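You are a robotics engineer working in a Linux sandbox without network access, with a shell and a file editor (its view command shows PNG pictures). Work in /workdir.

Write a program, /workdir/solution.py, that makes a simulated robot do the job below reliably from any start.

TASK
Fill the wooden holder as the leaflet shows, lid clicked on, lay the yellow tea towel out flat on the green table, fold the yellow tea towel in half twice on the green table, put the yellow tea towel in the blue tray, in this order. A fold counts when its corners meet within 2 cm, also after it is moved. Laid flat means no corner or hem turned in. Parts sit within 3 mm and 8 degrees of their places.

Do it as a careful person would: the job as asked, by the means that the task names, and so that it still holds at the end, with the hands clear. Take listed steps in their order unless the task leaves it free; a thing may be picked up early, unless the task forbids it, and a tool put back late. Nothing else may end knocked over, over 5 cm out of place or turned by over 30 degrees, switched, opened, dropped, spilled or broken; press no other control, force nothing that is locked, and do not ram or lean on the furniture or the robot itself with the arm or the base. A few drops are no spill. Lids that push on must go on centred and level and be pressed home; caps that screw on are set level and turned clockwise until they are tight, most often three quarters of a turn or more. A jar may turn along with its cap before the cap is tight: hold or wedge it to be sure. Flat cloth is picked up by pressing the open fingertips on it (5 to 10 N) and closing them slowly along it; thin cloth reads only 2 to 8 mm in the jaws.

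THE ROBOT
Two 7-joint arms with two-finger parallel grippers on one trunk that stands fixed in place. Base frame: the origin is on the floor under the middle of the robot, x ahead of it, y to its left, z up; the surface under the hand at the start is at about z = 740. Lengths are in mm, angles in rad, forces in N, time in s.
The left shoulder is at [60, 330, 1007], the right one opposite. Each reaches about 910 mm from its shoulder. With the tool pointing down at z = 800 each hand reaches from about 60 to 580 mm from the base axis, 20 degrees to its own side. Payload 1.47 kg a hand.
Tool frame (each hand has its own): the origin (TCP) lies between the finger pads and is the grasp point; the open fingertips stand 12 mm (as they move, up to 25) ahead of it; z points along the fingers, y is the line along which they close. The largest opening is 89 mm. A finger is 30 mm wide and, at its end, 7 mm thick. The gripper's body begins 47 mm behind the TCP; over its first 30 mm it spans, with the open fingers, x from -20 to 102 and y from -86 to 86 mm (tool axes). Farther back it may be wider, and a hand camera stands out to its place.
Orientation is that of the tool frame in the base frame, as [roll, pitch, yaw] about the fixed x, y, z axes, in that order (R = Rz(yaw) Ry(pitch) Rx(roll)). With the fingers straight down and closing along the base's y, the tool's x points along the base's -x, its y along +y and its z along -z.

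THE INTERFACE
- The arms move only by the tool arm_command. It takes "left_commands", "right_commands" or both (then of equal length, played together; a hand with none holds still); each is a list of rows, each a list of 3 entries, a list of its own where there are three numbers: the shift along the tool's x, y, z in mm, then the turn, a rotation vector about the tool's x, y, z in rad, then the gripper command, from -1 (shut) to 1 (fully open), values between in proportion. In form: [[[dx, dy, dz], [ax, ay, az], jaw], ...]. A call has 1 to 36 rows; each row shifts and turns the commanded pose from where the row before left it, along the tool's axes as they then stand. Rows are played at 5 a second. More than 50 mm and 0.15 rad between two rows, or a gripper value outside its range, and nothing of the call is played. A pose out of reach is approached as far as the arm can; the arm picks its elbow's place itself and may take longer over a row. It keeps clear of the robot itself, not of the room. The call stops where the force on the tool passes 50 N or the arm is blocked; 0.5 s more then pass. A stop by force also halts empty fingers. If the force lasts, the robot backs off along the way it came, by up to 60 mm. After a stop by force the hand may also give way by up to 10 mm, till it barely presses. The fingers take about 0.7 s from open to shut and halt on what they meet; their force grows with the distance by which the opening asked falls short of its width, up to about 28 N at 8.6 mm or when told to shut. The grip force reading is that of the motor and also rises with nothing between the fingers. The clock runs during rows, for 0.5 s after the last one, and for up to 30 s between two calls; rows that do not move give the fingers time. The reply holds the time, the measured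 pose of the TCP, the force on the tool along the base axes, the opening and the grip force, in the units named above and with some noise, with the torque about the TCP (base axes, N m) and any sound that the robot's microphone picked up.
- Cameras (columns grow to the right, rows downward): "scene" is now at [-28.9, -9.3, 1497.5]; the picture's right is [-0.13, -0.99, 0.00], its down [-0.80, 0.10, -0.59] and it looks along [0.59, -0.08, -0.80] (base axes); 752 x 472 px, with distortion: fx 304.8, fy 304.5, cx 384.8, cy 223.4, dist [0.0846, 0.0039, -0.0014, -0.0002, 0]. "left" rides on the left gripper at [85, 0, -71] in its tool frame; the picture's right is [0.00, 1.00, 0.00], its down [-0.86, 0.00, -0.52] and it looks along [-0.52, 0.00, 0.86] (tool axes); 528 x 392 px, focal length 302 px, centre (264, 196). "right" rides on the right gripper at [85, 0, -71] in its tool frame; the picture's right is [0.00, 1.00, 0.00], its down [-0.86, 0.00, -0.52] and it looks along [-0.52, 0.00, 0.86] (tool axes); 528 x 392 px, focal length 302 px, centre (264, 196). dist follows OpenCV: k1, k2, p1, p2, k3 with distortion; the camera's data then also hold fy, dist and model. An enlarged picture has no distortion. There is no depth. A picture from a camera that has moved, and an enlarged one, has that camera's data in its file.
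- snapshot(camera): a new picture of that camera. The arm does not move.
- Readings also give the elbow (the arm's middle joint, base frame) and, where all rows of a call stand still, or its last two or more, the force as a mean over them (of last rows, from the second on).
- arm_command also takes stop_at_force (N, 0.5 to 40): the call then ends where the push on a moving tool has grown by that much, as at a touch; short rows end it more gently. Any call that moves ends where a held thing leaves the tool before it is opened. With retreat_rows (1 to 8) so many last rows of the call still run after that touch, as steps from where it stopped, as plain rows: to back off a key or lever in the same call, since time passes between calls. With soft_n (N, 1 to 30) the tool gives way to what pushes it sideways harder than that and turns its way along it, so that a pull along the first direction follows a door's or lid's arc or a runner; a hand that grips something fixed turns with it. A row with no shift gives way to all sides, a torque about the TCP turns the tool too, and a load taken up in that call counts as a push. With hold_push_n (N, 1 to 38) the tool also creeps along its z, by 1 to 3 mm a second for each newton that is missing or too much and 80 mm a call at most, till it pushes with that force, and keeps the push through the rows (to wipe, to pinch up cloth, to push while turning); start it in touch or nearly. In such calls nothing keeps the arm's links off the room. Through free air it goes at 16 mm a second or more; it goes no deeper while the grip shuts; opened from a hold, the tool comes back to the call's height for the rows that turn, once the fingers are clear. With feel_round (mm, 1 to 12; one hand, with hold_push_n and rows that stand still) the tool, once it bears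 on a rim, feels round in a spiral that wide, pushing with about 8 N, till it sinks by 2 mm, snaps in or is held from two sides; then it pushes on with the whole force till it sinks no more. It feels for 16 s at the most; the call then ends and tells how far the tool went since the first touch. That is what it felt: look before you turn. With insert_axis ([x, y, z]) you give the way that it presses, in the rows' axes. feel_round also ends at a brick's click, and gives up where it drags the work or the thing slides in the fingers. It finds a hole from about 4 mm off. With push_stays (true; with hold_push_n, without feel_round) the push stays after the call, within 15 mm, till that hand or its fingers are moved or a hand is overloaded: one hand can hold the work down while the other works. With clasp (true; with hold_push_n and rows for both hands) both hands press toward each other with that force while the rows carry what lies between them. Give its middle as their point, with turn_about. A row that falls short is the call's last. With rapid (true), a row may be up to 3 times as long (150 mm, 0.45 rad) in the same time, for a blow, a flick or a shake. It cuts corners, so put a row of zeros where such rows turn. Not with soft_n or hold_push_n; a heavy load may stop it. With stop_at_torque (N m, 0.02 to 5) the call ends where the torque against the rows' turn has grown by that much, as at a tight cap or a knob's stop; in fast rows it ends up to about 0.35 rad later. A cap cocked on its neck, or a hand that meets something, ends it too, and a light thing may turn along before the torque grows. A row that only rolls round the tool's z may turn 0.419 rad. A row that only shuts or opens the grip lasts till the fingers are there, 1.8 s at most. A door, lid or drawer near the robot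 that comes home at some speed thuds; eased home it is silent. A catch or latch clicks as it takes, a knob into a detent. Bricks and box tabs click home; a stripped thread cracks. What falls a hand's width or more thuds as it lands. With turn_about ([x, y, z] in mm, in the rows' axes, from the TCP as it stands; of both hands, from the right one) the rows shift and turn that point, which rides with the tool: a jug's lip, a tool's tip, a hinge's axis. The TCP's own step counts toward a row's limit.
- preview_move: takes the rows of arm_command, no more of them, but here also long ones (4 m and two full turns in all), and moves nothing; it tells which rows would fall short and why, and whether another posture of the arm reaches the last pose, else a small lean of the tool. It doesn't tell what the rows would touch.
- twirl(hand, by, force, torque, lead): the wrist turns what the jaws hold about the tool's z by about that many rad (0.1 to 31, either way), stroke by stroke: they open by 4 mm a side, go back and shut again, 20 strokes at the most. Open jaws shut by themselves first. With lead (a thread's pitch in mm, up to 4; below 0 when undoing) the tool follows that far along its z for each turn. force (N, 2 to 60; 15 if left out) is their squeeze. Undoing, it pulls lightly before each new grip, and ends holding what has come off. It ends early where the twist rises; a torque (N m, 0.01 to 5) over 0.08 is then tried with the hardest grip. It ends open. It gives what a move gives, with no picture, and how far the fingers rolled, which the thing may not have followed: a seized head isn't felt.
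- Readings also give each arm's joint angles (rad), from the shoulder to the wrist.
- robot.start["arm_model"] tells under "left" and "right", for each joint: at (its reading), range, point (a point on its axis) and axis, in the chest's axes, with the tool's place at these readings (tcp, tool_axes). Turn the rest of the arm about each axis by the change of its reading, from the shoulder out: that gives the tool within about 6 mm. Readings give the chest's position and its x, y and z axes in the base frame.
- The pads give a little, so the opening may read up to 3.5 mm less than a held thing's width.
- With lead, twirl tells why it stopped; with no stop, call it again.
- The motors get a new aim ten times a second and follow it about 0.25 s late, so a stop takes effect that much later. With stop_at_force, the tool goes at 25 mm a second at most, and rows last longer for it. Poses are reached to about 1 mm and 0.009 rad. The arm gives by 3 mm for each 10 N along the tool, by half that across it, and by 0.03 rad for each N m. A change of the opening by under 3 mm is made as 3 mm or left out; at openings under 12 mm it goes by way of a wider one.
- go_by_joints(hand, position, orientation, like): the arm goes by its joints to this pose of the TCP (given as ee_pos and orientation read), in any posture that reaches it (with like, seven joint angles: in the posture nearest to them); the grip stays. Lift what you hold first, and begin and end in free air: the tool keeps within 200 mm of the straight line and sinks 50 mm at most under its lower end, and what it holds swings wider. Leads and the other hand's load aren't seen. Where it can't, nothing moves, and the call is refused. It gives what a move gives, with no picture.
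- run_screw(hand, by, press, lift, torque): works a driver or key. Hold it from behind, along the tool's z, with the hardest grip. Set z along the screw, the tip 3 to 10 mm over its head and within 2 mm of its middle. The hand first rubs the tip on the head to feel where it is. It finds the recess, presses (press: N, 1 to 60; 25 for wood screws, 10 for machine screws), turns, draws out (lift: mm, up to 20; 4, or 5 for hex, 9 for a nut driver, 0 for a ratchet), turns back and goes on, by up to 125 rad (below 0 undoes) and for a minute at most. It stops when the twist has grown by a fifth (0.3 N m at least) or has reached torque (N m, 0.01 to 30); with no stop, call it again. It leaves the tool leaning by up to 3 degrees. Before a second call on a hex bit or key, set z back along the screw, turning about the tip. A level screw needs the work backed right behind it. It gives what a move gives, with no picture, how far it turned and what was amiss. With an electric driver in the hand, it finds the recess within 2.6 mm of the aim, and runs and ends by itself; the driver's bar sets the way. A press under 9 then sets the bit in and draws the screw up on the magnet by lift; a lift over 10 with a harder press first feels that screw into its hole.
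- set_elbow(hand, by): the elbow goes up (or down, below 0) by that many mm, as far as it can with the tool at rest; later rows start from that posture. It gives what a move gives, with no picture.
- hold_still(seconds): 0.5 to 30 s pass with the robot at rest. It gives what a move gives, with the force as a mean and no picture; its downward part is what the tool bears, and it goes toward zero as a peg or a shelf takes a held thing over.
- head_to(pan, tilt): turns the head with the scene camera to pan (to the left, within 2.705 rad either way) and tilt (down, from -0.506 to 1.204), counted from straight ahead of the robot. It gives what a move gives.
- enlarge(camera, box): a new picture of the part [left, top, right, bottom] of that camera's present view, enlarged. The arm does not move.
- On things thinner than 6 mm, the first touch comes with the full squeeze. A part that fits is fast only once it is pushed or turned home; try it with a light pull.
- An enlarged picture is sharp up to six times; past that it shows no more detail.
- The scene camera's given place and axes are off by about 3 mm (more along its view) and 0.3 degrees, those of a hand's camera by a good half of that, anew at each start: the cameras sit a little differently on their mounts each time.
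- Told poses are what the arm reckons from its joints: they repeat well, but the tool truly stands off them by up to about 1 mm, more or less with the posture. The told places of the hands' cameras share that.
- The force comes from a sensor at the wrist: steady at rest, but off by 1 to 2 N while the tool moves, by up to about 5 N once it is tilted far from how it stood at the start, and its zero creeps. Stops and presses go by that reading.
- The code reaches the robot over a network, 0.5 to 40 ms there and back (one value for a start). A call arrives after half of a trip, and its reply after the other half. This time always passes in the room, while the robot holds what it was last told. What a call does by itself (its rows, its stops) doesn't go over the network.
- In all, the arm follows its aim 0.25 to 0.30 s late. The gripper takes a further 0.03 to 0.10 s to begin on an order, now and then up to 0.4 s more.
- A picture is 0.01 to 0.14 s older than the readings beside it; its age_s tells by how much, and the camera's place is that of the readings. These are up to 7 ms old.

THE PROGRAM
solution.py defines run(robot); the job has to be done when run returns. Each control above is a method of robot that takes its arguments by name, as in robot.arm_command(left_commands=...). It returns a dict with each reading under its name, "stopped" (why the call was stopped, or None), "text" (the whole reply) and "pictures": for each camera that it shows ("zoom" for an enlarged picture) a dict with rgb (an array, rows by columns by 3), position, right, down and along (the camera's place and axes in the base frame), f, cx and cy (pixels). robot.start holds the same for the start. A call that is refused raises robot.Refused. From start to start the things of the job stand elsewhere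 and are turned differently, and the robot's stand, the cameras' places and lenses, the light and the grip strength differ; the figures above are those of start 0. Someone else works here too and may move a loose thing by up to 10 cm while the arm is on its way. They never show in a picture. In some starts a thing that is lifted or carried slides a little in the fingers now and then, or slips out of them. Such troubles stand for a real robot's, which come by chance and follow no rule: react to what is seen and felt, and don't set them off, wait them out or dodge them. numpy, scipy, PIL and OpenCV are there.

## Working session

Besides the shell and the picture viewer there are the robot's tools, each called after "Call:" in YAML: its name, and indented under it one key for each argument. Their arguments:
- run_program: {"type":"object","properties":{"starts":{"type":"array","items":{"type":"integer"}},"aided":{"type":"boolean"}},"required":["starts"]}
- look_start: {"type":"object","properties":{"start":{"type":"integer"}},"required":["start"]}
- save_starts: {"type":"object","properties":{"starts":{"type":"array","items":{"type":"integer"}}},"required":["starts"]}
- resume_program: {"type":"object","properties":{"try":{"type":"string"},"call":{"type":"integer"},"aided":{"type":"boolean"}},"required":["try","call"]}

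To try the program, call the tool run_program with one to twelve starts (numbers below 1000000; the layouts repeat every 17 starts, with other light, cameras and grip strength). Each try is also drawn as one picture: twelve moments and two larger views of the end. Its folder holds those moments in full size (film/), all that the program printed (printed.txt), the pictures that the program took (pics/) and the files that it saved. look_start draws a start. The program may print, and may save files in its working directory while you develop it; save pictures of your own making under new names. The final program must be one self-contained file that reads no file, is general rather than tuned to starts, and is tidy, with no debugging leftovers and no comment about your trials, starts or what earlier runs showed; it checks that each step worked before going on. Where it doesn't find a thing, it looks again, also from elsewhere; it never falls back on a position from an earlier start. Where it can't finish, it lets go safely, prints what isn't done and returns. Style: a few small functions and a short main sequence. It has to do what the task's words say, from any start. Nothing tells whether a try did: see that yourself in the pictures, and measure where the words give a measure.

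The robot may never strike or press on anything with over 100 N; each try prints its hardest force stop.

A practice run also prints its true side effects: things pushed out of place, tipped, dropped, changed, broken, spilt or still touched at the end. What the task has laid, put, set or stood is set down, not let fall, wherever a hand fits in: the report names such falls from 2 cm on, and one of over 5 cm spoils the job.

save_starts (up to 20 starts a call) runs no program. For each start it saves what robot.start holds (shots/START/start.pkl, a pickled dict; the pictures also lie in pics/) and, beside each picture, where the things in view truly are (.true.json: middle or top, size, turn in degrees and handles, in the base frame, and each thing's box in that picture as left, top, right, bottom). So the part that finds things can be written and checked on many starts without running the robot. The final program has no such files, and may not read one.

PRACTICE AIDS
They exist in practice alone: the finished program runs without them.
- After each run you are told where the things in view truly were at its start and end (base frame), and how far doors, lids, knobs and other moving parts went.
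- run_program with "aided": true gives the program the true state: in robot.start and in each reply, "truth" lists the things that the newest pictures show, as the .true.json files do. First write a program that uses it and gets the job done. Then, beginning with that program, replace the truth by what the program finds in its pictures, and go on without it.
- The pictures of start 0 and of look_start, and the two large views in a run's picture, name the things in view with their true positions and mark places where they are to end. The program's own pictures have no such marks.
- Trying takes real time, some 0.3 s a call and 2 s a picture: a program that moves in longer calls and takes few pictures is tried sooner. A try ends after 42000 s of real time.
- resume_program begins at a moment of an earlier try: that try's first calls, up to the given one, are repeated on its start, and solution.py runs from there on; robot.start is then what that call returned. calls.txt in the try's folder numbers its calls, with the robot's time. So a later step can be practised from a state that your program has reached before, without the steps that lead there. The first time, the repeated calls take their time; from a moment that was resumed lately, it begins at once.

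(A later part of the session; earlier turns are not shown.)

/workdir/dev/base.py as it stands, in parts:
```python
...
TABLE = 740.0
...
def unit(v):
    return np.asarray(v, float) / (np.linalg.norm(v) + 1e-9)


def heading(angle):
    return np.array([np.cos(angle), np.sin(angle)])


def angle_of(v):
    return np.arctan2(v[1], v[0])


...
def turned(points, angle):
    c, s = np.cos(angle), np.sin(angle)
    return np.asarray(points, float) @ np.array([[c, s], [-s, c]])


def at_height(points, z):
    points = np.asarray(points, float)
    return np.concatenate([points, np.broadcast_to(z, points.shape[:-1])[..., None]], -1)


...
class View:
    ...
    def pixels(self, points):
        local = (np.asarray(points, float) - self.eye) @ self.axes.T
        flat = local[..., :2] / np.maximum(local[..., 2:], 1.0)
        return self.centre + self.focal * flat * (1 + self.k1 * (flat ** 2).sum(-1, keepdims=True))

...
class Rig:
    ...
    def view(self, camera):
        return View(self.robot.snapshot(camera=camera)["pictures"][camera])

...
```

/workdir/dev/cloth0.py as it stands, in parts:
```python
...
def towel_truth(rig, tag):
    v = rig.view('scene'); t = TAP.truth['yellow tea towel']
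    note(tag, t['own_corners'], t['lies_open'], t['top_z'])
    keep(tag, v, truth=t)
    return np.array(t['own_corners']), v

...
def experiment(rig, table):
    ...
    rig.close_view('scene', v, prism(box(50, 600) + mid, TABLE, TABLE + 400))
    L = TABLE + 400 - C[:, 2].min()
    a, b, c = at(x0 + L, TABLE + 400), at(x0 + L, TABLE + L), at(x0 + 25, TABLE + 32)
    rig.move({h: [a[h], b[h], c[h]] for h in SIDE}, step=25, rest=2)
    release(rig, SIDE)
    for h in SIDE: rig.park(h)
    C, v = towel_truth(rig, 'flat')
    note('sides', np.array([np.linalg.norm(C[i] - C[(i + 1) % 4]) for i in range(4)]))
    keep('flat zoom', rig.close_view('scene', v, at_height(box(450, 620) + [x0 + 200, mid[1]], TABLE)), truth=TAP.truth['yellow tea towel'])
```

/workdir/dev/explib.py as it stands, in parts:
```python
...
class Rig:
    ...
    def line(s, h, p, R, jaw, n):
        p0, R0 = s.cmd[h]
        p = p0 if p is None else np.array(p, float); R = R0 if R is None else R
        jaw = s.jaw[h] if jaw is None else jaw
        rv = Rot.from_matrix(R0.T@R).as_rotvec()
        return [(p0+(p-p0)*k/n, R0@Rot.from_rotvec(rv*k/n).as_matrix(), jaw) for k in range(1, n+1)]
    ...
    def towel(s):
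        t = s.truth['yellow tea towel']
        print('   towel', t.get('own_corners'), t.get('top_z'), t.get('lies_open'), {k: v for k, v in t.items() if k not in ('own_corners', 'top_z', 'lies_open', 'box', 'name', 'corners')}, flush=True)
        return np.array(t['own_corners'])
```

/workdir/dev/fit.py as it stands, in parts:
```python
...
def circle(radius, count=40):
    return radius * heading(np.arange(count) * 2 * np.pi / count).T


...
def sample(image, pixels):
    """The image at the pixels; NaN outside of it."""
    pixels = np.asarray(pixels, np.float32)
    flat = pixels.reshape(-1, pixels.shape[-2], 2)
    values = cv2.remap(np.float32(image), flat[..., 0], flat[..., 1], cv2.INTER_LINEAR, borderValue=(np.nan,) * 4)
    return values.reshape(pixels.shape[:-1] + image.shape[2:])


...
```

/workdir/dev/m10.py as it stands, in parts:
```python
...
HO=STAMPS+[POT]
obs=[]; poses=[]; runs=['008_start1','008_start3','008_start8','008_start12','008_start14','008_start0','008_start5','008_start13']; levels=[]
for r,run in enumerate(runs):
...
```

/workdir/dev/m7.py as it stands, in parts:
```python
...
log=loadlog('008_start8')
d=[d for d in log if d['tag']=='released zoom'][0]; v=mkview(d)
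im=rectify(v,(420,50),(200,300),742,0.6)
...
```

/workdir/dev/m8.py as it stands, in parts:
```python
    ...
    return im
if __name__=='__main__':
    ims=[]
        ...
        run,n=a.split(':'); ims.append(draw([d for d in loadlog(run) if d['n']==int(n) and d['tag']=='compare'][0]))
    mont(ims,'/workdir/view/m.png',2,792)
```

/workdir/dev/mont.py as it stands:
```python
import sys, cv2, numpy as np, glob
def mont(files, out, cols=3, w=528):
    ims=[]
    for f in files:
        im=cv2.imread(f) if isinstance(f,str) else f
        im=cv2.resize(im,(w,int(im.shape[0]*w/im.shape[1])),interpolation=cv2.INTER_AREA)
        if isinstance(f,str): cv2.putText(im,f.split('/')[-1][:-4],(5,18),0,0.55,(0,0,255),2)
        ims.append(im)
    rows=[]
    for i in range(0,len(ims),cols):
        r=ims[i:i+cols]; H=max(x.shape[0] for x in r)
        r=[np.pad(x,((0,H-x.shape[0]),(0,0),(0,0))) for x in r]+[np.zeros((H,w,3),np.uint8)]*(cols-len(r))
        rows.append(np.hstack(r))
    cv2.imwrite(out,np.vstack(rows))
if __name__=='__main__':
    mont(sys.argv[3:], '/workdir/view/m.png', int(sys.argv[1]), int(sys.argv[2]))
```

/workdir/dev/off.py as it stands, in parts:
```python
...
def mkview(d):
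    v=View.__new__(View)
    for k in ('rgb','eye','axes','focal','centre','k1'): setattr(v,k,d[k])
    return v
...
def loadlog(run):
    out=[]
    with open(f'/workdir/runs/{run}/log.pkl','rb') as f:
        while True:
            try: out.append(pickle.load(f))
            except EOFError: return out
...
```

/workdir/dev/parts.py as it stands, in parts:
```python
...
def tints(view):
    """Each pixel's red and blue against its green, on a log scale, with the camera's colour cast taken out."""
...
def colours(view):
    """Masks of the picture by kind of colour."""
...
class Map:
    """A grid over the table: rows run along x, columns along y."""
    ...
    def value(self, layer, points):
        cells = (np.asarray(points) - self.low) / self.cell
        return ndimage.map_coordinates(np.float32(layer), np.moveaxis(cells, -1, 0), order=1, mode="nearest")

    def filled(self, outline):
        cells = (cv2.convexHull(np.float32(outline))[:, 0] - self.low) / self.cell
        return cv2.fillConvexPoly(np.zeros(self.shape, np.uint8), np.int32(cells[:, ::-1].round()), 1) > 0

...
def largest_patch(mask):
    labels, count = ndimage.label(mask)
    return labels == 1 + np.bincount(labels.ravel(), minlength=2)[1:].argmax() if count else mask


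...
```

```bash
cd /workdir/dev; cat > cloth.py <<'E'


# ---------------------------------------------------------------- seeing the towel

TOWEL = (450.0, 320.0)


@dataclass
class Corner:
    xy: np.ndarray
    outward: float  # heading of its tip
    quality: float  # near 1 for a corner of the hems that lies flat and bare


class Cloth:
    """What a picture shows of the towel, laid onto the table's level."""

    def __init__(self, view, low, high):
        self.grid = grid = Map(low, high, 1.25)
        colour, (red, blue) = colours(view), tints(view)

        def layer(image):
            return grid.layer(view, image, TABLE + 1)

        yellow = ndimage.binary_opening(layer(colour["yellow"]) > 0.5, iterations=2)
        self.ground = layer(colour["green"] | colour["blue"]) > 0.5
        near_yellow = ndimage.distance_transform_edt(~yellow) * grid.cell < 13
        cloth = (layer((red > -0.14) & (red < 0.5)) > 0.5) & near_yellow
        self.mask = ndimage.binary_fill_holes(largest_patch(ndimage.binary_opening(cloth, iterations=2)))
        self.area = self.mask.sum() * grid.cell ** 2
        self.green, self.blue = layer(colour["green"]) > 0.5, layer(colour["blue"]) > 0.5
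        self.light = np.log(layer(view.rgb[..., 0]) + 6)
        along_x, along_y = np.gradient(ndimage.gaussian_filter(layer(blue), 1))
        self.weave = (along_x + 1j * along_y) ** 4 / (along_x ** 2 + along_y ** 2 + 1e-9)
        self.corners = self.find_corners() if self.area > 1000 else []

    def outline(self):
        """Points around the towel, a millimetre apart."""
        cells = max(cv2.findContours(np.uint8(self.mask), cv2.RETR_EXTERNAL, cv2.CHAIN_APPROX_NONE)[0], key=len)
        points = ndimage.gaussian_filter1d(self.grid.xy[cells[:, 0, 1], cells[:, 0, 0]], 1.5, axis=0, mode="wrap")
        run = np.r_[0, np.linalg.norm(np.diff(points, axis=0), axis=1).cumsum()]
        return np.column_stack([np.interp(np.arange(run[-1]), run, column) for column in points.T])

    def find_corners(self):
        """The pointed places of the outline, the most corner-like first."""
        points = self.outline()
        back, ahead = np.roll(points, 25, axis=0) - points, np.roll(points, -25, axis=0) - points
        depth = np.linalg.norm(back + ahead, axis=1) * self.grid.value(self.mask, points + (back + ahead) / 3)
        tips = np.flatnonzero((depth > 14) & (depth == ndimage.maximum_filter1d(depth, 41, mode="wrap")))
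        return sorted((self.judge(np.roll(points, -tip, axis=0)) for tip in tips), key=lambda corner: -corner.quality)

    def judge(self, points):
        """Rates the first of the outline's points: straight hems at a right angle, square to the check, no creases."""
        hems = points[6:42], points[:-42:-1][5:]
        ways = [unit(hem[18:].mean(0) - hem[:18].mean(0)) for hem in hems]
        normals = np.array([turned(way, np.pi / 2) for way in ways])
        crooked = max(np.std(hem @ normal) for hem, normal in zip(hems, normals))
        skew, outward = np.arcsin(ways[0] @ ways[1]), angle_of(-ways[0] - ways[1])
        xy = np.linalg.lstsq(normals, [hem.mean(0) @ normal for hem, normal in zip(hems, normals)], rcond=None)[0]
        if np.linalg.norm(xy - points[0]) > 8:
            xy = points[0]
        inside = self.grid.filled(xy + np.array([[5, 5], [48, 5], [38, 38], [5, 48]]) @ ways) & self.mask
        if inside.sum() < 100:
            return Corner(points[0], outward, 0.0)
        square = -(self.weave[inside].sum() * np.exp(-4j * outward)).real / abs(self.weave[inside]).sum()
        bare = self.grid.value(self.ground, xy + np.vstack([np.outer(np.arange(0, 40, 4), a) - 6 * b
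                                                            for a, b in (ways, ways[::-1])])).mean()
        faults = [crooked / 1.0, skew / 0.35, (1 - square) / 0.5, self.light[inside].std() / 0.12, (1 - bare) / 0.3]
        corner = Corner(xy, outward, 1 / (1 + np.sum(np.square(faults))))
        corner.faults = np.array(faults)
        return corner

    def frame(self):
        """The corners of the smallest rectangle around the towel."""
        return cv2.boxPoints(cv2.minAreaRect(np.float32(self.grid.xy[self.mask]))).astype(float)
E
cat > m13.py <<'E'
from off import *
def draw_cloth(v,c,truth=None,res=1.25,text=''):
    g=c.grid; im=np.uint8(np.nan_to_num(sample(v.rgb,v.pixels(at_height(g.xy,741)))))[...,::-1].copy()
    pts=g.xy[c.mask]
    def px(p): return tuple(int(x) for x in ((np.array(p[:2])-g.low)/g.cell)[::-1].round())
    if len(pts)<10: return im[::-1,::-1].copy()
    for p in c.outline()[::3]: cv2.circle(im,px(p),0,(255,0,255),-1)
    for k in c.corners: cv2.line(im,px(k.xy),px(k.xy+18*heading(k.outward)),(0,0,255) if k.quality>.4 else (255,0,0),2)
    if truth is not None:
        for p in truth: cv2.circle(im,px(p),5,(0,0,0),1)
    lo=np.maximum(((pts.min(0)-50-g.low)/g.cell).astype(int),0); hi=((pts.max(0)+50-g.low)/g.cell).astype(int)
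    im=im[lo[0]:hi[0],lo[1]:hi[1]][::-1,::-1].copy()
    for k in c.corners:
        if k.quality>.1:
            u,w=px(k.xy+25*heading(k.outward)); cv2.putText(im,f'{k.quality:.2f}'[1:],(im.shape[1]-1-(u-lo[1])-12,im.shape[0]-1-(w-lo[0])+4),0,.45,(255,255,255),1)
    cv2.putText(im,text,(3,14),0,.5,(255,255,255),1)
    return im
def sheet(ims,cols,out='/workdir/view/m.png',k=1.0):
    ims=[cv2.resize(i,None,fx=k,fy=k,interpolation=cv2.INTER_AREA) for i in ims]; rows=[]
    for i in range(0,len(ims),cols):
        r=ims[i:i+cols]; H=max(x.shape[0] for x in r); rows.append(np.hstack([np.pad(x,((0,H-x.shape[0]+3),(0,3),(0,0))) for x in r]))
    W=max(r.shape[1] for r in rows); cv2.imwrite(out,np.vstack([np.pad(r,((0,0),(0,W-r.shape[1]),(0,0))) for r in rows]))
if __name__=='__main__':
    ims=[]
    for run in ('008_start8','008_start12'):
        for d in loadlog(run):
            if d['tag'] in('released zoom','flat zoom','pile','corner','tip'):
                v=mkview(d); t0=time.time(); c=Cloth(v,(280,-400),(900,450)); T=np.array(d['truth']['own_corners'])
                print(d['tag'],round(time.time()-t0,2),[(round(k.quality,2),int(np.linalg.norm(T[:,:2]-k.xy,axis=1).min()),k.faults) for k in c.corners if k.quality>.12])
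                ims.append(draw_cloth(v,c,T))
    sheet(ims,5)
E
python3 m13.py | sed 's/np.float64//g; s/array//g' | cut -c1-260
```

```text
pile 0.2 [((0.14), 76, ([1.11, 0.69, 1.98, 0.82, 0.  ]))]
tip 0.17 []
tip 0.16 []
released zoom 0.17 [((0.63), 1, ([0.34, 0.07, 0.66, 0.16, 0.  ])), ((0.15), 15, ([0.24, 1.44, 1.16, 0.23, 1.5 ]))]
corner 0.16 []
corner 0.16 [((0.68), 4, ([0.17, 0.08, 0.58, 0.33, 0.  ])), ((0.14), 14, ([0.27, 1.35, 1.37, 0.27, 1.5 ]))]
flat zoom 0.18 [((0.6), 5, ([0.38, 0.29, 0.59, 0.17, 0.24])), ((0.16), 43, ([1.24, 1.23, 0.85, 0.24, 1.12])), ((0.16), 31, ([ 0.3 , -0.24,  1.2 ,  0.41,  1.83]))]
pile 0.2 []
tip 0.17 []
tip 0.17 []
released zoom 0.18 [((0.63), 5, ([ 0.5 , -0.22,  0.48,  0.24,  0.  ]))]
corner 0.16 [((0.72), 4, ([ 0.16, -0.01,  0.56,  0.24,  0.  ])), ((0.16), 99, ([ 1.37, -0.52,  1.46,  0.91,  0.  ]))]
corner 0.16 [((0.68), 2, ([0.25, 0.15, 0.48, 0.38, 0.  ])), ((0.18), 23, ([0.42, 0.01, 0.62, 1.14, 1.68]))]
flat zoom 0.18 []
```

View /workdir/view/m.png

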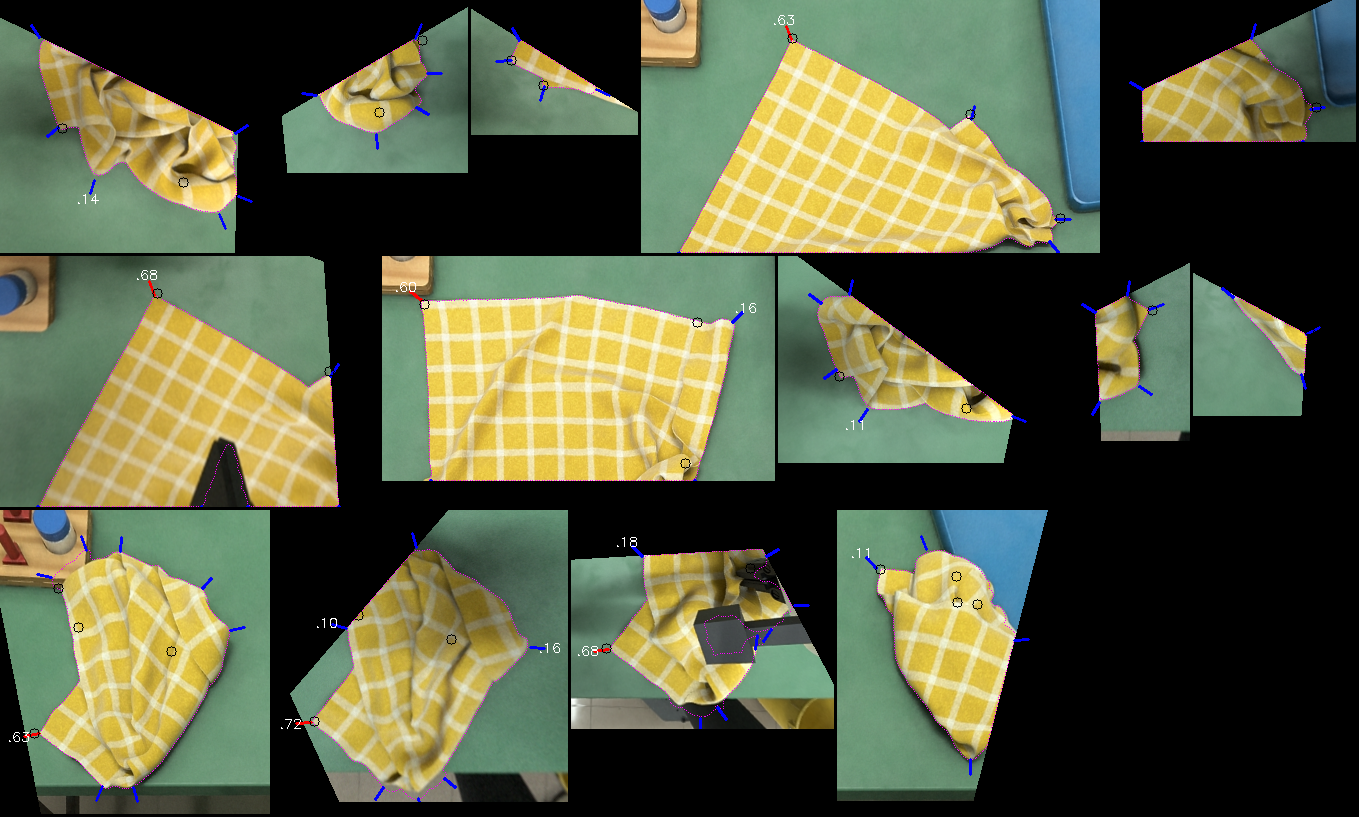

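```bash
cd /workdir/dev; wc -l *.py; cat base.py
```

```text
  217 base.py
   75 cloth.py
  140 cloth0.py
   31 dbg.py
   26 e1.py
   34 e2.py
   10 e3.py
   14 e4.py
   74 explib.py
  103 fit.py
  275 holder.py
   34 kin.py
   29 m1.py
   43 m10.py
    9 m11.py
   23 m12.py
   31 m13.py
   51 m2.py
   20 m3.py
   36 m4.py
   10 m5.py
    9 m6.py
    5 m7.py
   15 m8.py
   28 m9.py
   16 mont.py
   36 off.py
  212 parts.py
 1606 total
from dataclasses import dataclass

import cv2
import numpy as np
from scipy import ndimage
from scipy.optimize import least_squares
from scipy.spatial.transform import Rotation

TABLE = 740.0
SHOULDER = {"left": np.array([60.0, 330.0]), "right": np.array([60.0, -330.0])}
SIDE = {"left": 1, "right": -1}
OTHER = {"left": "right", "right": "left"}
FULL_GAP = 89.0


def finger_reach(gap):
    """How far the fingertips stand ahead of the TCP at this opening."""
    return np.interp(gap, [0, 15, 30, 50, 70, 89], [24.5, 25.2, 24.8, 22.9, 18.6, 12.3])


class Trouble(Exception):
    """A step cannot be finished."""


# ---------------------------------------------------------------- geometry

def unit(v):
    return np.asarray(v, float) / (np.linalg.norm(v) + 1e-9)


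def heading(angle):
    return np.array([np.cos(angle), np.sin(angle)])


def angle_of(v):
    return np.arctan2(v[1], v[0])


def wrap(angle, period=2 * np.pi):
    return (angle + period / 2) % period - period / 2


def turned(points, angle):
    c, s = np.cos(angle), np.sin(angle)
    return np.asarray(points, float) @ np.array([[c, s], [-s, c]])


def at_height(points, z):
    points = np.asarray(points, float)
    return np.concatenate([points, np.broadcast_to(z, points.shape[:-1])[..., None]], -1)


def pose(xy, z, turn, lean=(0, 0)):
    """A hand pose: place, heading of the camera's side, and the fingers' lean from straight down."""
    return np.array([xy[0], xy[1], z, turn, lean[0], lean[1]], float)


def frame(p):
    return (Rotation.from_rotvec([p[5], -p[4], 0]) * Rotation.from_euler("z", p[3])).as_matrix()


def pose_of(place, axes, near_turn):
    lean = -unit(axes[:2, 2]) * np.arccos(np.clip(axes[2, 2], -1, 1))
    turn = angle_of(Rotation.from_rotvec([-lean[1], lean[0], 0]).apply(axes[:, 0]))
    return pose(place, place[2], near_turn + wrap(turn - near_turn), lean)


def tool_axes(p):
    return frame(p) * [1, -1, -1]


def placed(p, points):
    return p[:3] + np.asarray(points, float) @ frame(p).T


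def carried(p, old, new):
    """Where pose p comes to be when something fixed to it goes from pose old to pose new."""
    change = frame(new) @ frame(old).T
    return pose_of(new[:3] + change @ (p - old)[:3], change @ frame(p), p[3] + new[3] - old[3])


def raised(p, by):
    return p + [0, 0, by, 0, 0, 0]


def bearing(hand, xy):
    """The heading at which the wrist is in the middle of its range."""
    return angle_of(np.asarray(xy[:2]) - SHOULDER[hand])


def in_reach(hand, p, spare=15):
    """Whether the wrist is near enough to the shoulder at this pose."""
    fingers = tool_axes(p)[:, 2]
    flange = p[:3] - 247 * fingers - at_height(SHOULDER[hand], 1007)
    along = flange @ fingers
    return np.hypot(along, np.linalg.norm(flange - along * fingers) - 76) < 645 - spare


def upright(hand, xy, z, turn=None):
    """A pose in reach, with the fingers as near to upright as may be."""
    outward = bearing(hand, xy)
    turn = outward if turn is None else outward + wrap(turn - outward)
    poses = [pose(xy, z, turn, lean * heading(outward)) for lean in np.arange(0, 1.0, 0.05)]
    return next((p for p in poses if in_reach(hand, p)), poses[-1])


# ---------------------------------------------------------------- cameras

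class View:
    """A picture with its camera."""

    def __init__(self, picture):
        self.rgb = picture["rgb"]
        self.eye = np.array(picture["position"], float)
        axes = np.array([picture["right"], picture["down"], picture["along"]], float)
        self.axes = Rotation.from_matrix(axes).as_matrix()
        self.focal = np.array([picture["f"], picture.get("fy", picture["f"])])
        self.centre = np.array([picture["cx"], picture["cy"]]) - 0.5
        self.k1 = picture["dist"][0] if "dist" in picture else 0.0

    def pixels(self, points):
        local = (np.asarray(points, float) - self.eye) @ self.axes.T
        flat = local[..., :2] / np.maximum(local[..., 2:], 1.0)
        return self.centre + self.focal * flat * (1 + self.k1 * (flat ** 2).sum(-1, keepdims=True))

    def on_plane(self, pixels, z):
        flat = (np.asarray(pixels, float) - self.centre) / self.focal
        flat = flat / (1 + self.k1 * (flat ** 2).sum(-1, keepdims=True))
        rays = at_height(flat, 1.0) @ self.axes
        return self.eye[:2] + rays[..., :2] * (z - self.eye[2]) / rays[..., 2:]


# ---------------------------------------------------------------- the robot

class Rig:
    """The robot, moved by absolute poses and finger gaps."""

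    def __init__(self, robot):
        self.robot = robot
        self.state = robot.start
        self.gap = {hand: FULL_GAP if self.width(hand) > 80 else 0.0 for hand in SIDE}
        self.sounds = []

    def width(self, hand):
        return self.state[hand + "_grip_width"]

    def force(self, hand):
        return np.array(self.state[hand + "_contact_force"])

    def pose(self, hand):
        place = self.state[hand + "_ee_pos"]
        axes = Rotation.from_euler("xyz", self.state[hand + "_orientation"]).as_matrix()
        wrist = bearing(hand, place) + SIDE[hand] * self.state[hand + "_joint angles"][6]
        return pose_of(place, axes * [1, -1, -1], wrist)

    def play(self, paths, **options):
        """Plays lists of (pose, gap), one entry a row; tells whether the robot stopped early."""
        rows = {}
        for hand, path in paths.items():
            last, rows[hand] = self.pose(hand), []
            for p, gap in path:
                axes = tool_axes(last)
                turn = Rotation.from_matrix(axes.T @ tool_axes(p)).as_rotvec()
                jaw = float(np.clip(2 * gap / FULL_GAP - 1, -1, 1))
                rows[hand].append([((p - last)[:3] @ axes).round(4).tolist(), turn.round(6).tolist(), jaw])
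                last = p
        for first in range(0, len(path), 36):
            commands = {hand + "_commands": rows[hand][first:first + 36] for hand in rows}
            self.state = self.robot.arm_command(**commands, **options)
            self.sounds += [line for line in self.state["text"].splitlines() if line.startswith("heard")]
            self.gap.update({hand: paths[hand][first:first + 36][-1][1] for hand in paths})
            if self.state["stopped"]:
                return True
        return False

    def move(self, goals, gap=None, step=45.0, rest=0, **options):
        """Takes each hand in goals through its pose or list of poses, all hands in step."""
        legs = {hand: np.vstack([self.pose(hand), goal]) for hand, goal in goals.items()}
        paths = {hand: [] for hand in goals}
        for spans in zip(*(np.diff(leg, axis=0) for leg in legs.values())):
            count = max(max(np.linalg.norm(s[:3]) / step, (abs(s[3]) + np.linalg.norm(s[4:])) / 0.14) for s in spans)
            count = max(1, int(np.ceil(count)))
            for (hand, path), span in zip(paths.items(), spans):
                start = path[-1] if path else legs[hand][0]
                path += [start + span * k / count for k in range(1, count + 1)]
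        return self.play({hand: [(p, self.gap[hand] if gap is None else gap) for p in path + path[-1:] * rest]
                          for hand, path in paths.items()}, **options)

    def rise(self, hand, z=TABLE + 130):
        now = self.pose(hand)
        if now[2] < z - 5:
            self.move({hand: upright(hand, now, z, now[3])})

    def look(self, hand, xy, height):
        """The hand camera's view from above a place, with the fingers open."""
        self.rise(hand)
        self.move({hand: upright(hand, xy, TABLE + height)}, gap=FULL_GAP, rest=1)
        return self.view(hand)

    def park(self, hand):
        self.rise(hand)
        goal = pose((270, 540 * SIDE[hand]), 1020, 0.8 * SIDE[hand])
        self.state = self.robot.go_by_joints(
            hand=hand, position=goal[:3].tolist(), like=[-0.8, -0.6, 0, 2.5, 0, 1.25, 0],
            orientation=Rotation.from_matrix(tool_axes(goal)).as_euler("xyz").tolist())

    def view(self, camera):
        return View(self.robot.snapshot(camera=camera)["pictures"][camera])

    def close_view(self, camera, whole, points):
        """An enlarged picture that just holds the points; whole is a present view of that camera."""
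        pixels = whole.pixels(points).reshape(-1, 2)
        size = np.array(whole.rgb.shape[1::-1])
        half = size / 2 * np.clip((np.ptp(pixels, axis=0) / size).max(), 1 / 6, 1)
        middle = np.clip((pixels.min(0) + pixels.max(0)) / 2, half, size - half)
        box = [int(round(v)) for v in (*(middle - half), *(middle + half))]
        return View(self.robot.enlarge(camera=camera, box=box)["pictures"]["zoom"])
```

```bash
cd /workdir/dev; cat fit.py parts.py
```

```text
# ---------------------------------------------------------------- fitting shapes to pictures

def circle(radius, count=40):
    return radius * heading(np.arange(count) * 2 * np.pi / count).T


def box(length, width):
    return np.array([[1, 1], [-1, 1], [-1, -1], [1, -1]]) * [length / 2, width / 2]


def prism(outline, low, high):
    return np.vstack([at_height(outline, low), at_height(outline, high)])


def along_sides(corners, spacing):
    """Points along a closed polygon, and the direction of the side at each."""
    points, ways = [], []
    for a, b in zip(corners, np.roll(corners, -1, axis=0)):
        count = max(1, int(np.linalg.norm(b - a) / spacing))
        points += [a + (b - a) * (k + 0.5) / count for k in range(count)]
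        ways += [unit(b - a)] * count
    return np.array(points), np.array(ways)


def covered(view, points, solids, margin):
    """Which points lie, in the picture, within margin pixels of one of the convex solids."""
    hulls = [cv2.convexHull(view.pixels(solid).astype(np.float32)) for solid in solids]
    return np.array([any(cv2.pointPolygonTest(hull, (float(u), float(v)), True) > -margin for hull in hulls)
                     for u, v in view.pixels(points)], bool)


def silhouette(view, p, solids):
    """Points and directions along the outline of convex solids at pose p, in their own frame."""
    points, ways = [], []
    for k, solid in enumerate(solids):
        order = cv2.convexHull(view.pixels(placed(p, solid)).astype(np.float32), clockwise=True, returnPoints=False)
        on, way = along_sides(solid[order[:, 0]], 1.5)
        free = ~covered(view, placed(p, on), [placed(p, other) for other in solids[:k] + solids[k + 1:]], 3)
        points.append(on[free])
        ways.append(way[free])
    return np.vstack(points), np.vstack(ways)


def sample(image, pixels):
    """The image at the pixels; NaN outside of it."""
    pixels = np.asarray(pixels, np.float32)
    flat = pixels.reshape(-1, pixels.shape[-2], 2)
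    values = cv2.remap(np.float32(image), flat[..., 0], flat[..., 1], cv2.INTER_LINEAR, borderValue=(np.nan,) * 4)
    return values.reshape(pixels.shape[:-1] + image.shape[2:])


def find_edges(view, image, points, ways, reach):
    """Near each point, the pixel where the image drops most from the left of the way to its right."""
    pixels = view.pixels(points)
    tangent = view.pixels(points + ways * 0.1) - pixels
    normal = tangent[:, ::-1] * [-1, 1] / (np.linalg.norm(tangent, axis=1, keepdims=True) + 1e-9)
    span = reach * view.focal[0] / np.linalg.norm(points.mean(0) - view.eye) + 1.5
    offsets = np.arange(-span - 1, span + 1.01, 0.25)
    profile = sample(image, pixels[:, None] + offsets[:, None] * normal[:, None])
    drop = np.nan_to_num(profile[:, :-8] - profile[:, 8:])
    best = (drop * (1 - 0.4 * (offsets[4:-4] / span) ** 2)).argmax(1)
    around = np.clip(best[:, None] + np.arange(-6, 7), 0, drop.shape[1] - 1)
    peak = np.take_along_axis(drop, around, 1)
    weight = np.maximum(peak - 0.6 * peak[:, 6:7], 0) + 1e-9
    shift = (weight * offsets[4:-4][around]).sum(1) / weight.sum(1)
    return pixels + shift[:, None] * normal, normal, peak[:, 6], np.isfinite(profile).all(1)


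def fit_pose(view, edges, guess, leeway, blinds=(), reaches=(5, 3, 1.5, 0.8)):
    """Shifts a model till its edges lie on the picture's; gives its pose and the share of edges that agree.

    edges(p) lists (image, points, directions); leeway is how far each of the six numbers may be off.
    """
    p, free = guess.copy(), np.array(leeway) > 0
    scale = view.focal[0] / np.linalg.norm(guess[:3] - view.eye)
    for reach in reaches:
        found = []
        for image, points, ways in edges(p):
            pixels, normals, strength, inside = find_edges(view, image, placed(p, points), ways @ frame(p).T, reach)
            seen = inside & ~covered(view, placed(p, points), blinds, 0)
            found.append(np.column_stack([points, pixels, normals, strength])[seen])
        found = np.vstack(found)
        clear = found[found[:, 7] > 4]
        if len(clear) < 12:
            return guess, 0.0

        def misses(values):
            p[free] = values
            return ((view.pixels(placed(p, clear[:, :3])) - clear[:, 3:5]) * clear[:, 5:7]).sum(1) / scale

        def cost(values):
            soft = misses(values) / (0.2 * reach)
            soft = np.sign(soft) * np.sqrt(np.log1p(soft ** 2))
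            return np.concatenate([soft, (values - guess[free]) / np.array(leeway)[free]])

        off = misses(least_squares(cost, p[free], x_scale=np.array(leeway)[free], max_nfev=15).x)
    return p, (abs(off) < 0.2 + 0.4 / scale).sum() / len(found)


def channel(view, weights):
    return cv2.GaussianBlur(view.rgb.astype(np.float32) @ np.float32(weights), (0, 0), 0.8)


# ---------------------------------------------------------------- maps of the table

TABLE_TINT = np.float32([-0.32, -0.21])
TABLE_THICKNESS = 35.0


def tints(view):
    """Each pixel's red and blue against its green, on a log scale, with the camera's colour cast taken out."""
    logs = np.log(cv2.GaussianBlur(view.rgb.astype(np.float32), (0, 0), 0.7) + 6)
    tint = logs[..., [0, 2]] - logs[..., [1]]
    table = (abs(tint - TABLE_TINT) < 0.16).all(-1)
    if table.mean() > 0.05:
        tint += TABLE_TINT - np.median(tint[table], axis=0)
    return tint[..., 0], tint[..., 1]


def colours(view):
    """Masks of the picture by kind of colour."""
    red, blue = tints(view)
    return {"green": (red < -0.14) & (blue < 0.05), "red": red > 0.55, "blue": (red < -0.15) & (blue > 0.15),
            "warm": (red > 0) & (red < 0.5) & (blue < -0.22), "reddish": red > 0.05,
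            "pink": (red > 0.17) & (blue > -0.25), "pale": (red > -0.14) & (red < 0.2) & (blue > -0.25),
            "yellow": (red > -0.05) & (red < 0.45) & (blue + red < -0.33)}


class Map:
    """A grid over the table: rows run along x, columns along y."""

    def __init__(self, low, high, cell):
        self.low, self.cell = np.array(low, float), cell
        self.shape = tuple(np.ceil((np.array(high) - self.low) / cell).astype(int))
        self.xy = self.low + cell * np.indices(self.shape).transpose(1, 2, 0)

    def layer(self, view, image, z):
        """The image laid onto the level z; 0 where the picture does not reach."""
        return np.nan_to_num(sample(image, view.pixels(at_height(self.xy, z))))

    def value(self, layer, points):
        cells = (np.asarray(points) - self.low) / self.cell
        return ndimage.map_coordinates(np.float32(layer), np.moveaxis(cells, -1, 0), order=1, mode="nearest")

    def filled(self, outline):
        cells = (cv2.convexHull(np.float32(outline))[:, 0] - self.low) / self.cell
        return cv2.fillConvexPoly(np.zeros(self.shape, np.uint8), np.int32(cells[:, ::-1].round()), 1) > 0

    def mean_in(self, layer, inside, radius):
        """At each cell, the mean of the layer over the offsets for which inside(offsets) holds."""
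        n = int(radius / self.cell) + 1
        kernel = np.float32(inside(self.cell * (np.indices((2 * n + 1,) * 2).transpose(1, 2, 0) - n)))
        return cv2.filter2D(layer, -1, kernel / kernel.sum(), borderType=cv2.BORDER_CONSTANT)

    def ring_mean(self, layer, inner, outer):
        return self.mean_in(layer, lambda d: (np.hypot(*d.T).T >= inner) & (np.hypot(*d.T).T <= outer), outer)

    def peaks(self, score, least, apart):
        """Places of the local maxima, best first."""
        places, score = [], score.copy()
        while score.max() > least:
            places.append(self.xy[np.unravel_index(score.argmax(), self.shape)])
            score[np.linalg.norm(self.xy - places[-1], axis=-1) < apart] = least
        return places


def largest_patch(mask):
    labels, count = ndimage.label(mask)
    return labels == 1 + np.bincount(labels.ravel(), minlength=2)[1:].argmax() if count else mask


def find_table(view):
    """The lowest and the highest corner of the green table top."""
    grid = Map((150, -950), (1350, 850), 3)
    green = largest_patch(ndimage.binary_opening(grid.layer(view, colours(view)["green"], TABLE) > 0.5, iterations=3))
    top = grid.xy[green]
    if len(top) < 20000:
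        return None
    fronts = grid.xy[green.argmax(0), 0, 0][green.any(0)]
    near = top[top[:, 0] < np.median(fronts) + 250]
    apron = TABLE_THICKNESS * (np.median(fronts) - view.eye[0]) / (view.eye[2] - TABLE + TABLE_THICKNESS)
    return (np.array([np.percentile(fronts, 30) + apron, np.percentile(near[:, 1], 0.3)]),
            np.array([np.percentile(top[:, 0], 99.5), np.percentile(near[:, 1], 99.7)]))


# ---------------------------------------------------------------- the holder and its parts

@dataclass(frozen=True, eq=False)
class Part:
    name: str
    kind: str
    width: float    # where it is gripped
    height: float
    tips: float     # how far above its underside the fingertips hold it
    seat: tuple     # its underside's place in the holder's frame
    depth: float    # how far it sinks into or over its seat
    foot: np.ndarray = None
    sides: int = 0  # turns that look alike; 0 if it is round


HOLDER = (241.4, 101.2, 18.0)
RINGS = [Part(name + " ring", "ring", 58 - 9 * k, 16, 9 if k else 5, (-78, 0, 18 + 10 * k), 10)
         for k, name in enumerate(["large", "medium", "small", "tiny"])]
STAMPS = [Part(name + " stamp", "stamp", 14, 50, 27, seat, 8, foot, sides) for name, seat, foot, sides in [
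    ("round", (-18, -25, 10), circle(12), 0), ("square", (-18, 25, 10), box(22, 22), 4),
    ("triangular", (34, -27, 10), turned(circle(17, 3), np.pi / 2), 3), ("oblong", (34, 25, 10), box(32, 16), 2)]]
POT = Part("dye pot", "pot", 40, 30, 12, (87, 0, 10), 8, circle(20))
CONE = np.vstack([prism(circle(27), 18, 28), at_height(circle(14), 58)]) + RINGS[0].seat * np.array([1, 1, 0])
LID = Part("lid", "lid", 40, 13, 3, (87, 0, 34), 6)


def solids_of(part):
    if part.kind == "stamp":
        return [prism(part.foot, 0, 12.6), np.vstack([prism(circle(7), 12.6, 48), at_height(circle(5), 50)])]
    if part.kind == "pot":
        return [prism(circle(20), 0, 23.3), prism(circle(16), 23.3, 30)]
    return [np.vstack([prism(circle(part.width / 2), 0, part.height - 1),
                       at_height(circle(part.width / 2 - (part.kind == "lid")), part.height)])]


def rim(outline, z):
    return along_sides(at_height(outline, z), 2)


def part_edges(view, part):
    """The edges that fit_pose lays on a picture of this part."""
    if part.kind == "ring":
        bright, radius = channel(view, [0, 0, 1]), part.width / 2
        return lambda p: [(bright, *rim(circle(radius), 16)), (bright, *rim(circle(radius - 1.6)[::-1], 16))]
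    if part.kind == "pot":
        red, bright = channel(view, [1, -1, 0]), channel(view, [0, 0, 1])
        return lambda p: [(red, *rim(circle(13.5), 30)), (bright, *silhouette(view, p, solids_of(part)))]
    tint = channel(view, [0, -1, 1] if part.kind == "lid" else [1, -1.6, 0])
    return lambda p: [(tint, *silhouette(view, p, solids_of(part)))]


def holder_edges(view, filled):
    """The board's outline and the rims of the holes that are still empty."""
    tint, bright, holes = 80 * tints(view)[0], channel(view, [1, 0, 0]), []
    for part in STAMPS + [POT]:
        if part not in filled:
            points, ways = rim(part.foot[::-1] + part.seat[:2], HOLDER[2])
            holes.append((bright, points + np.cross([0, 0, 1], ways), ways))

    def edges(p):
        points, ways = silhouette(view, p, [prism(box(*HOLDER[:2]), 2, HOLDER[2])])
        straight = (abs(points[:, :2]) < np.array(HOLDER[:2]) / 2 - 10).any(1)
        straight &= ~covered(view, placed(p, points), [placed(p, CONE)], 3)
        return [(tint, points[straight], ways[straight])] + holes

    return edges


def spot_parts(view, grid, part):
    """Places on the table where the picture suggests a part of this kind, best first."""
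    colour = colours(view)
    if part.kind == "stamp":
        stem = np.mean([grid.layer(view, colour["red"], TABLE + z) for z in range(3, 50, 5)], axis=0)
        above = grid.layer(view, colour["red"], TABLE + 50)
        return grid.peaks(grid.ring_mean(stem, 0, 6) - 0.3 * grid.ring_mean(above, 9, 12), 0.68, 20)
    z, radius = TABLE + part.height, part.width / 2
    if part.kind == "ring":
        bright = grid.layer(view, view.rgb.min(2), z)
        ridge = np.clip(ndimage.white_tophat(bright, 5) / 20, 0, 1)
        score = grid.ring_mean(ridge, radius - 2, radius + 0.3) - grid.ring_mean(ridge, radius - 7, radius - 4)
        return grid.peaks(score * grid.ring_mean(grid.layer(view, colour["green"], z), 0, radius - 4), 0.3, 20)
    if part.kind == "pot":
        red, pale = grid.layer(view, colour["pink"], z), grid.layer(view, colour["pale"], z)
        return grid.peaks(grid.ring_mean(red, 0, 12) * grid.ring_mean(pale, 14.5, 17), 0.4, 20)
    blue, green = grid.layer(view, colour["blue"], z), grid.layer(view, colour["green"], z)
    return grid.peaks(grid.ring_mean(blue, 0, 18) * grid.ring_mean(green, 26, 32), 0.35, 30)


def fit_loose(view, part, xy):
    """Pose of the part if it stands near xy, and how well the picture agrees."""
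    guess = pose(xy, TABLE, 0)
    if part.kind == "stamp":
        tint, red = channel(view, [1, -1.6, 0]), colours(view)["reddish"]
        knob = [np.vstack([prism(circle(7), 30, 48), at_height(circle(5), 50)])]
        guess = fit_pose(view, lambda p: [(tint, *silhouette(view, p, knob))], guess, [3, 3, 0, 0, 0, 0])[0]

        def overlap(p):
            mask = np.zeros(red.shape, np.uint8)
            cv2.fillConvexPoly(mask, cv2.convexHull(np.int32(view.pixels(placed(p, solids_of(part)[0])))), 1)
            return red[mask > 0].sum()

        turns = np.arange(0, 2 * np.pi / part.sides, 0.1) if part.sides else [0]
        guess = max((pose(guess, TABLE, turn) for turn in turns), key=overlap)
    return fit_pose(view, part_edges(view, part), guess, [3, 3, 1.5, 0.2 * bool(part.sides), 0, 0])


def spot_holder(view, grid, filled):
    """The holder's pose from a picture that shows all of it, or None."""
    colour = colours(view)
    green = grid.layer(view, colour["green"], TABLE + 14)
    wood = grid.layer(view, (colour["warm"] | colour["red"]) & ~colour["yellow"], TABLE + 14)
    turns = np.radians(np.arange(0, 180, 5))

    def beyond(offsets, turn):
        return (abs(turned(offsets, -turn)) - np.array(HOLDER[:2]) / 2).max(-1)

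    scores = np.array([grid.mean_in(wood - green, lambda d: beyond(d, turn) < 0, 135)
                       + grid.mean_in(green - wood, lambda d: abs(beyond(d, turn) - 10) < 6, 155) for turn in turns])
    for xy in grid.peaks(scores.max(0), 0.7, 60)[:3]:
        turn = turns[np.argmax([grid.value(score, [xy])[0] for score in scores])]
        guess = fit_pose(view, holder_edges(view, STAMPS + [POT]), pose(xy, TABLE, turn), [5, 5, 0, 0.1, 0, 0],
                         reaches=(12, 8, 5))[0]
        fits = [fit_pose(view, holder_edges(view, filled), guess + [0, 0, 0, flip, 0, 0], [5, 5, 3, 0.1, 0, 0])
                for flip in (0, np.pi)]
        p, share = max(fits, key=lambda fit: fit[1])
        if share > 0.5 and abs(p[2] - TABLE) < 20:
            return p
    return None
```

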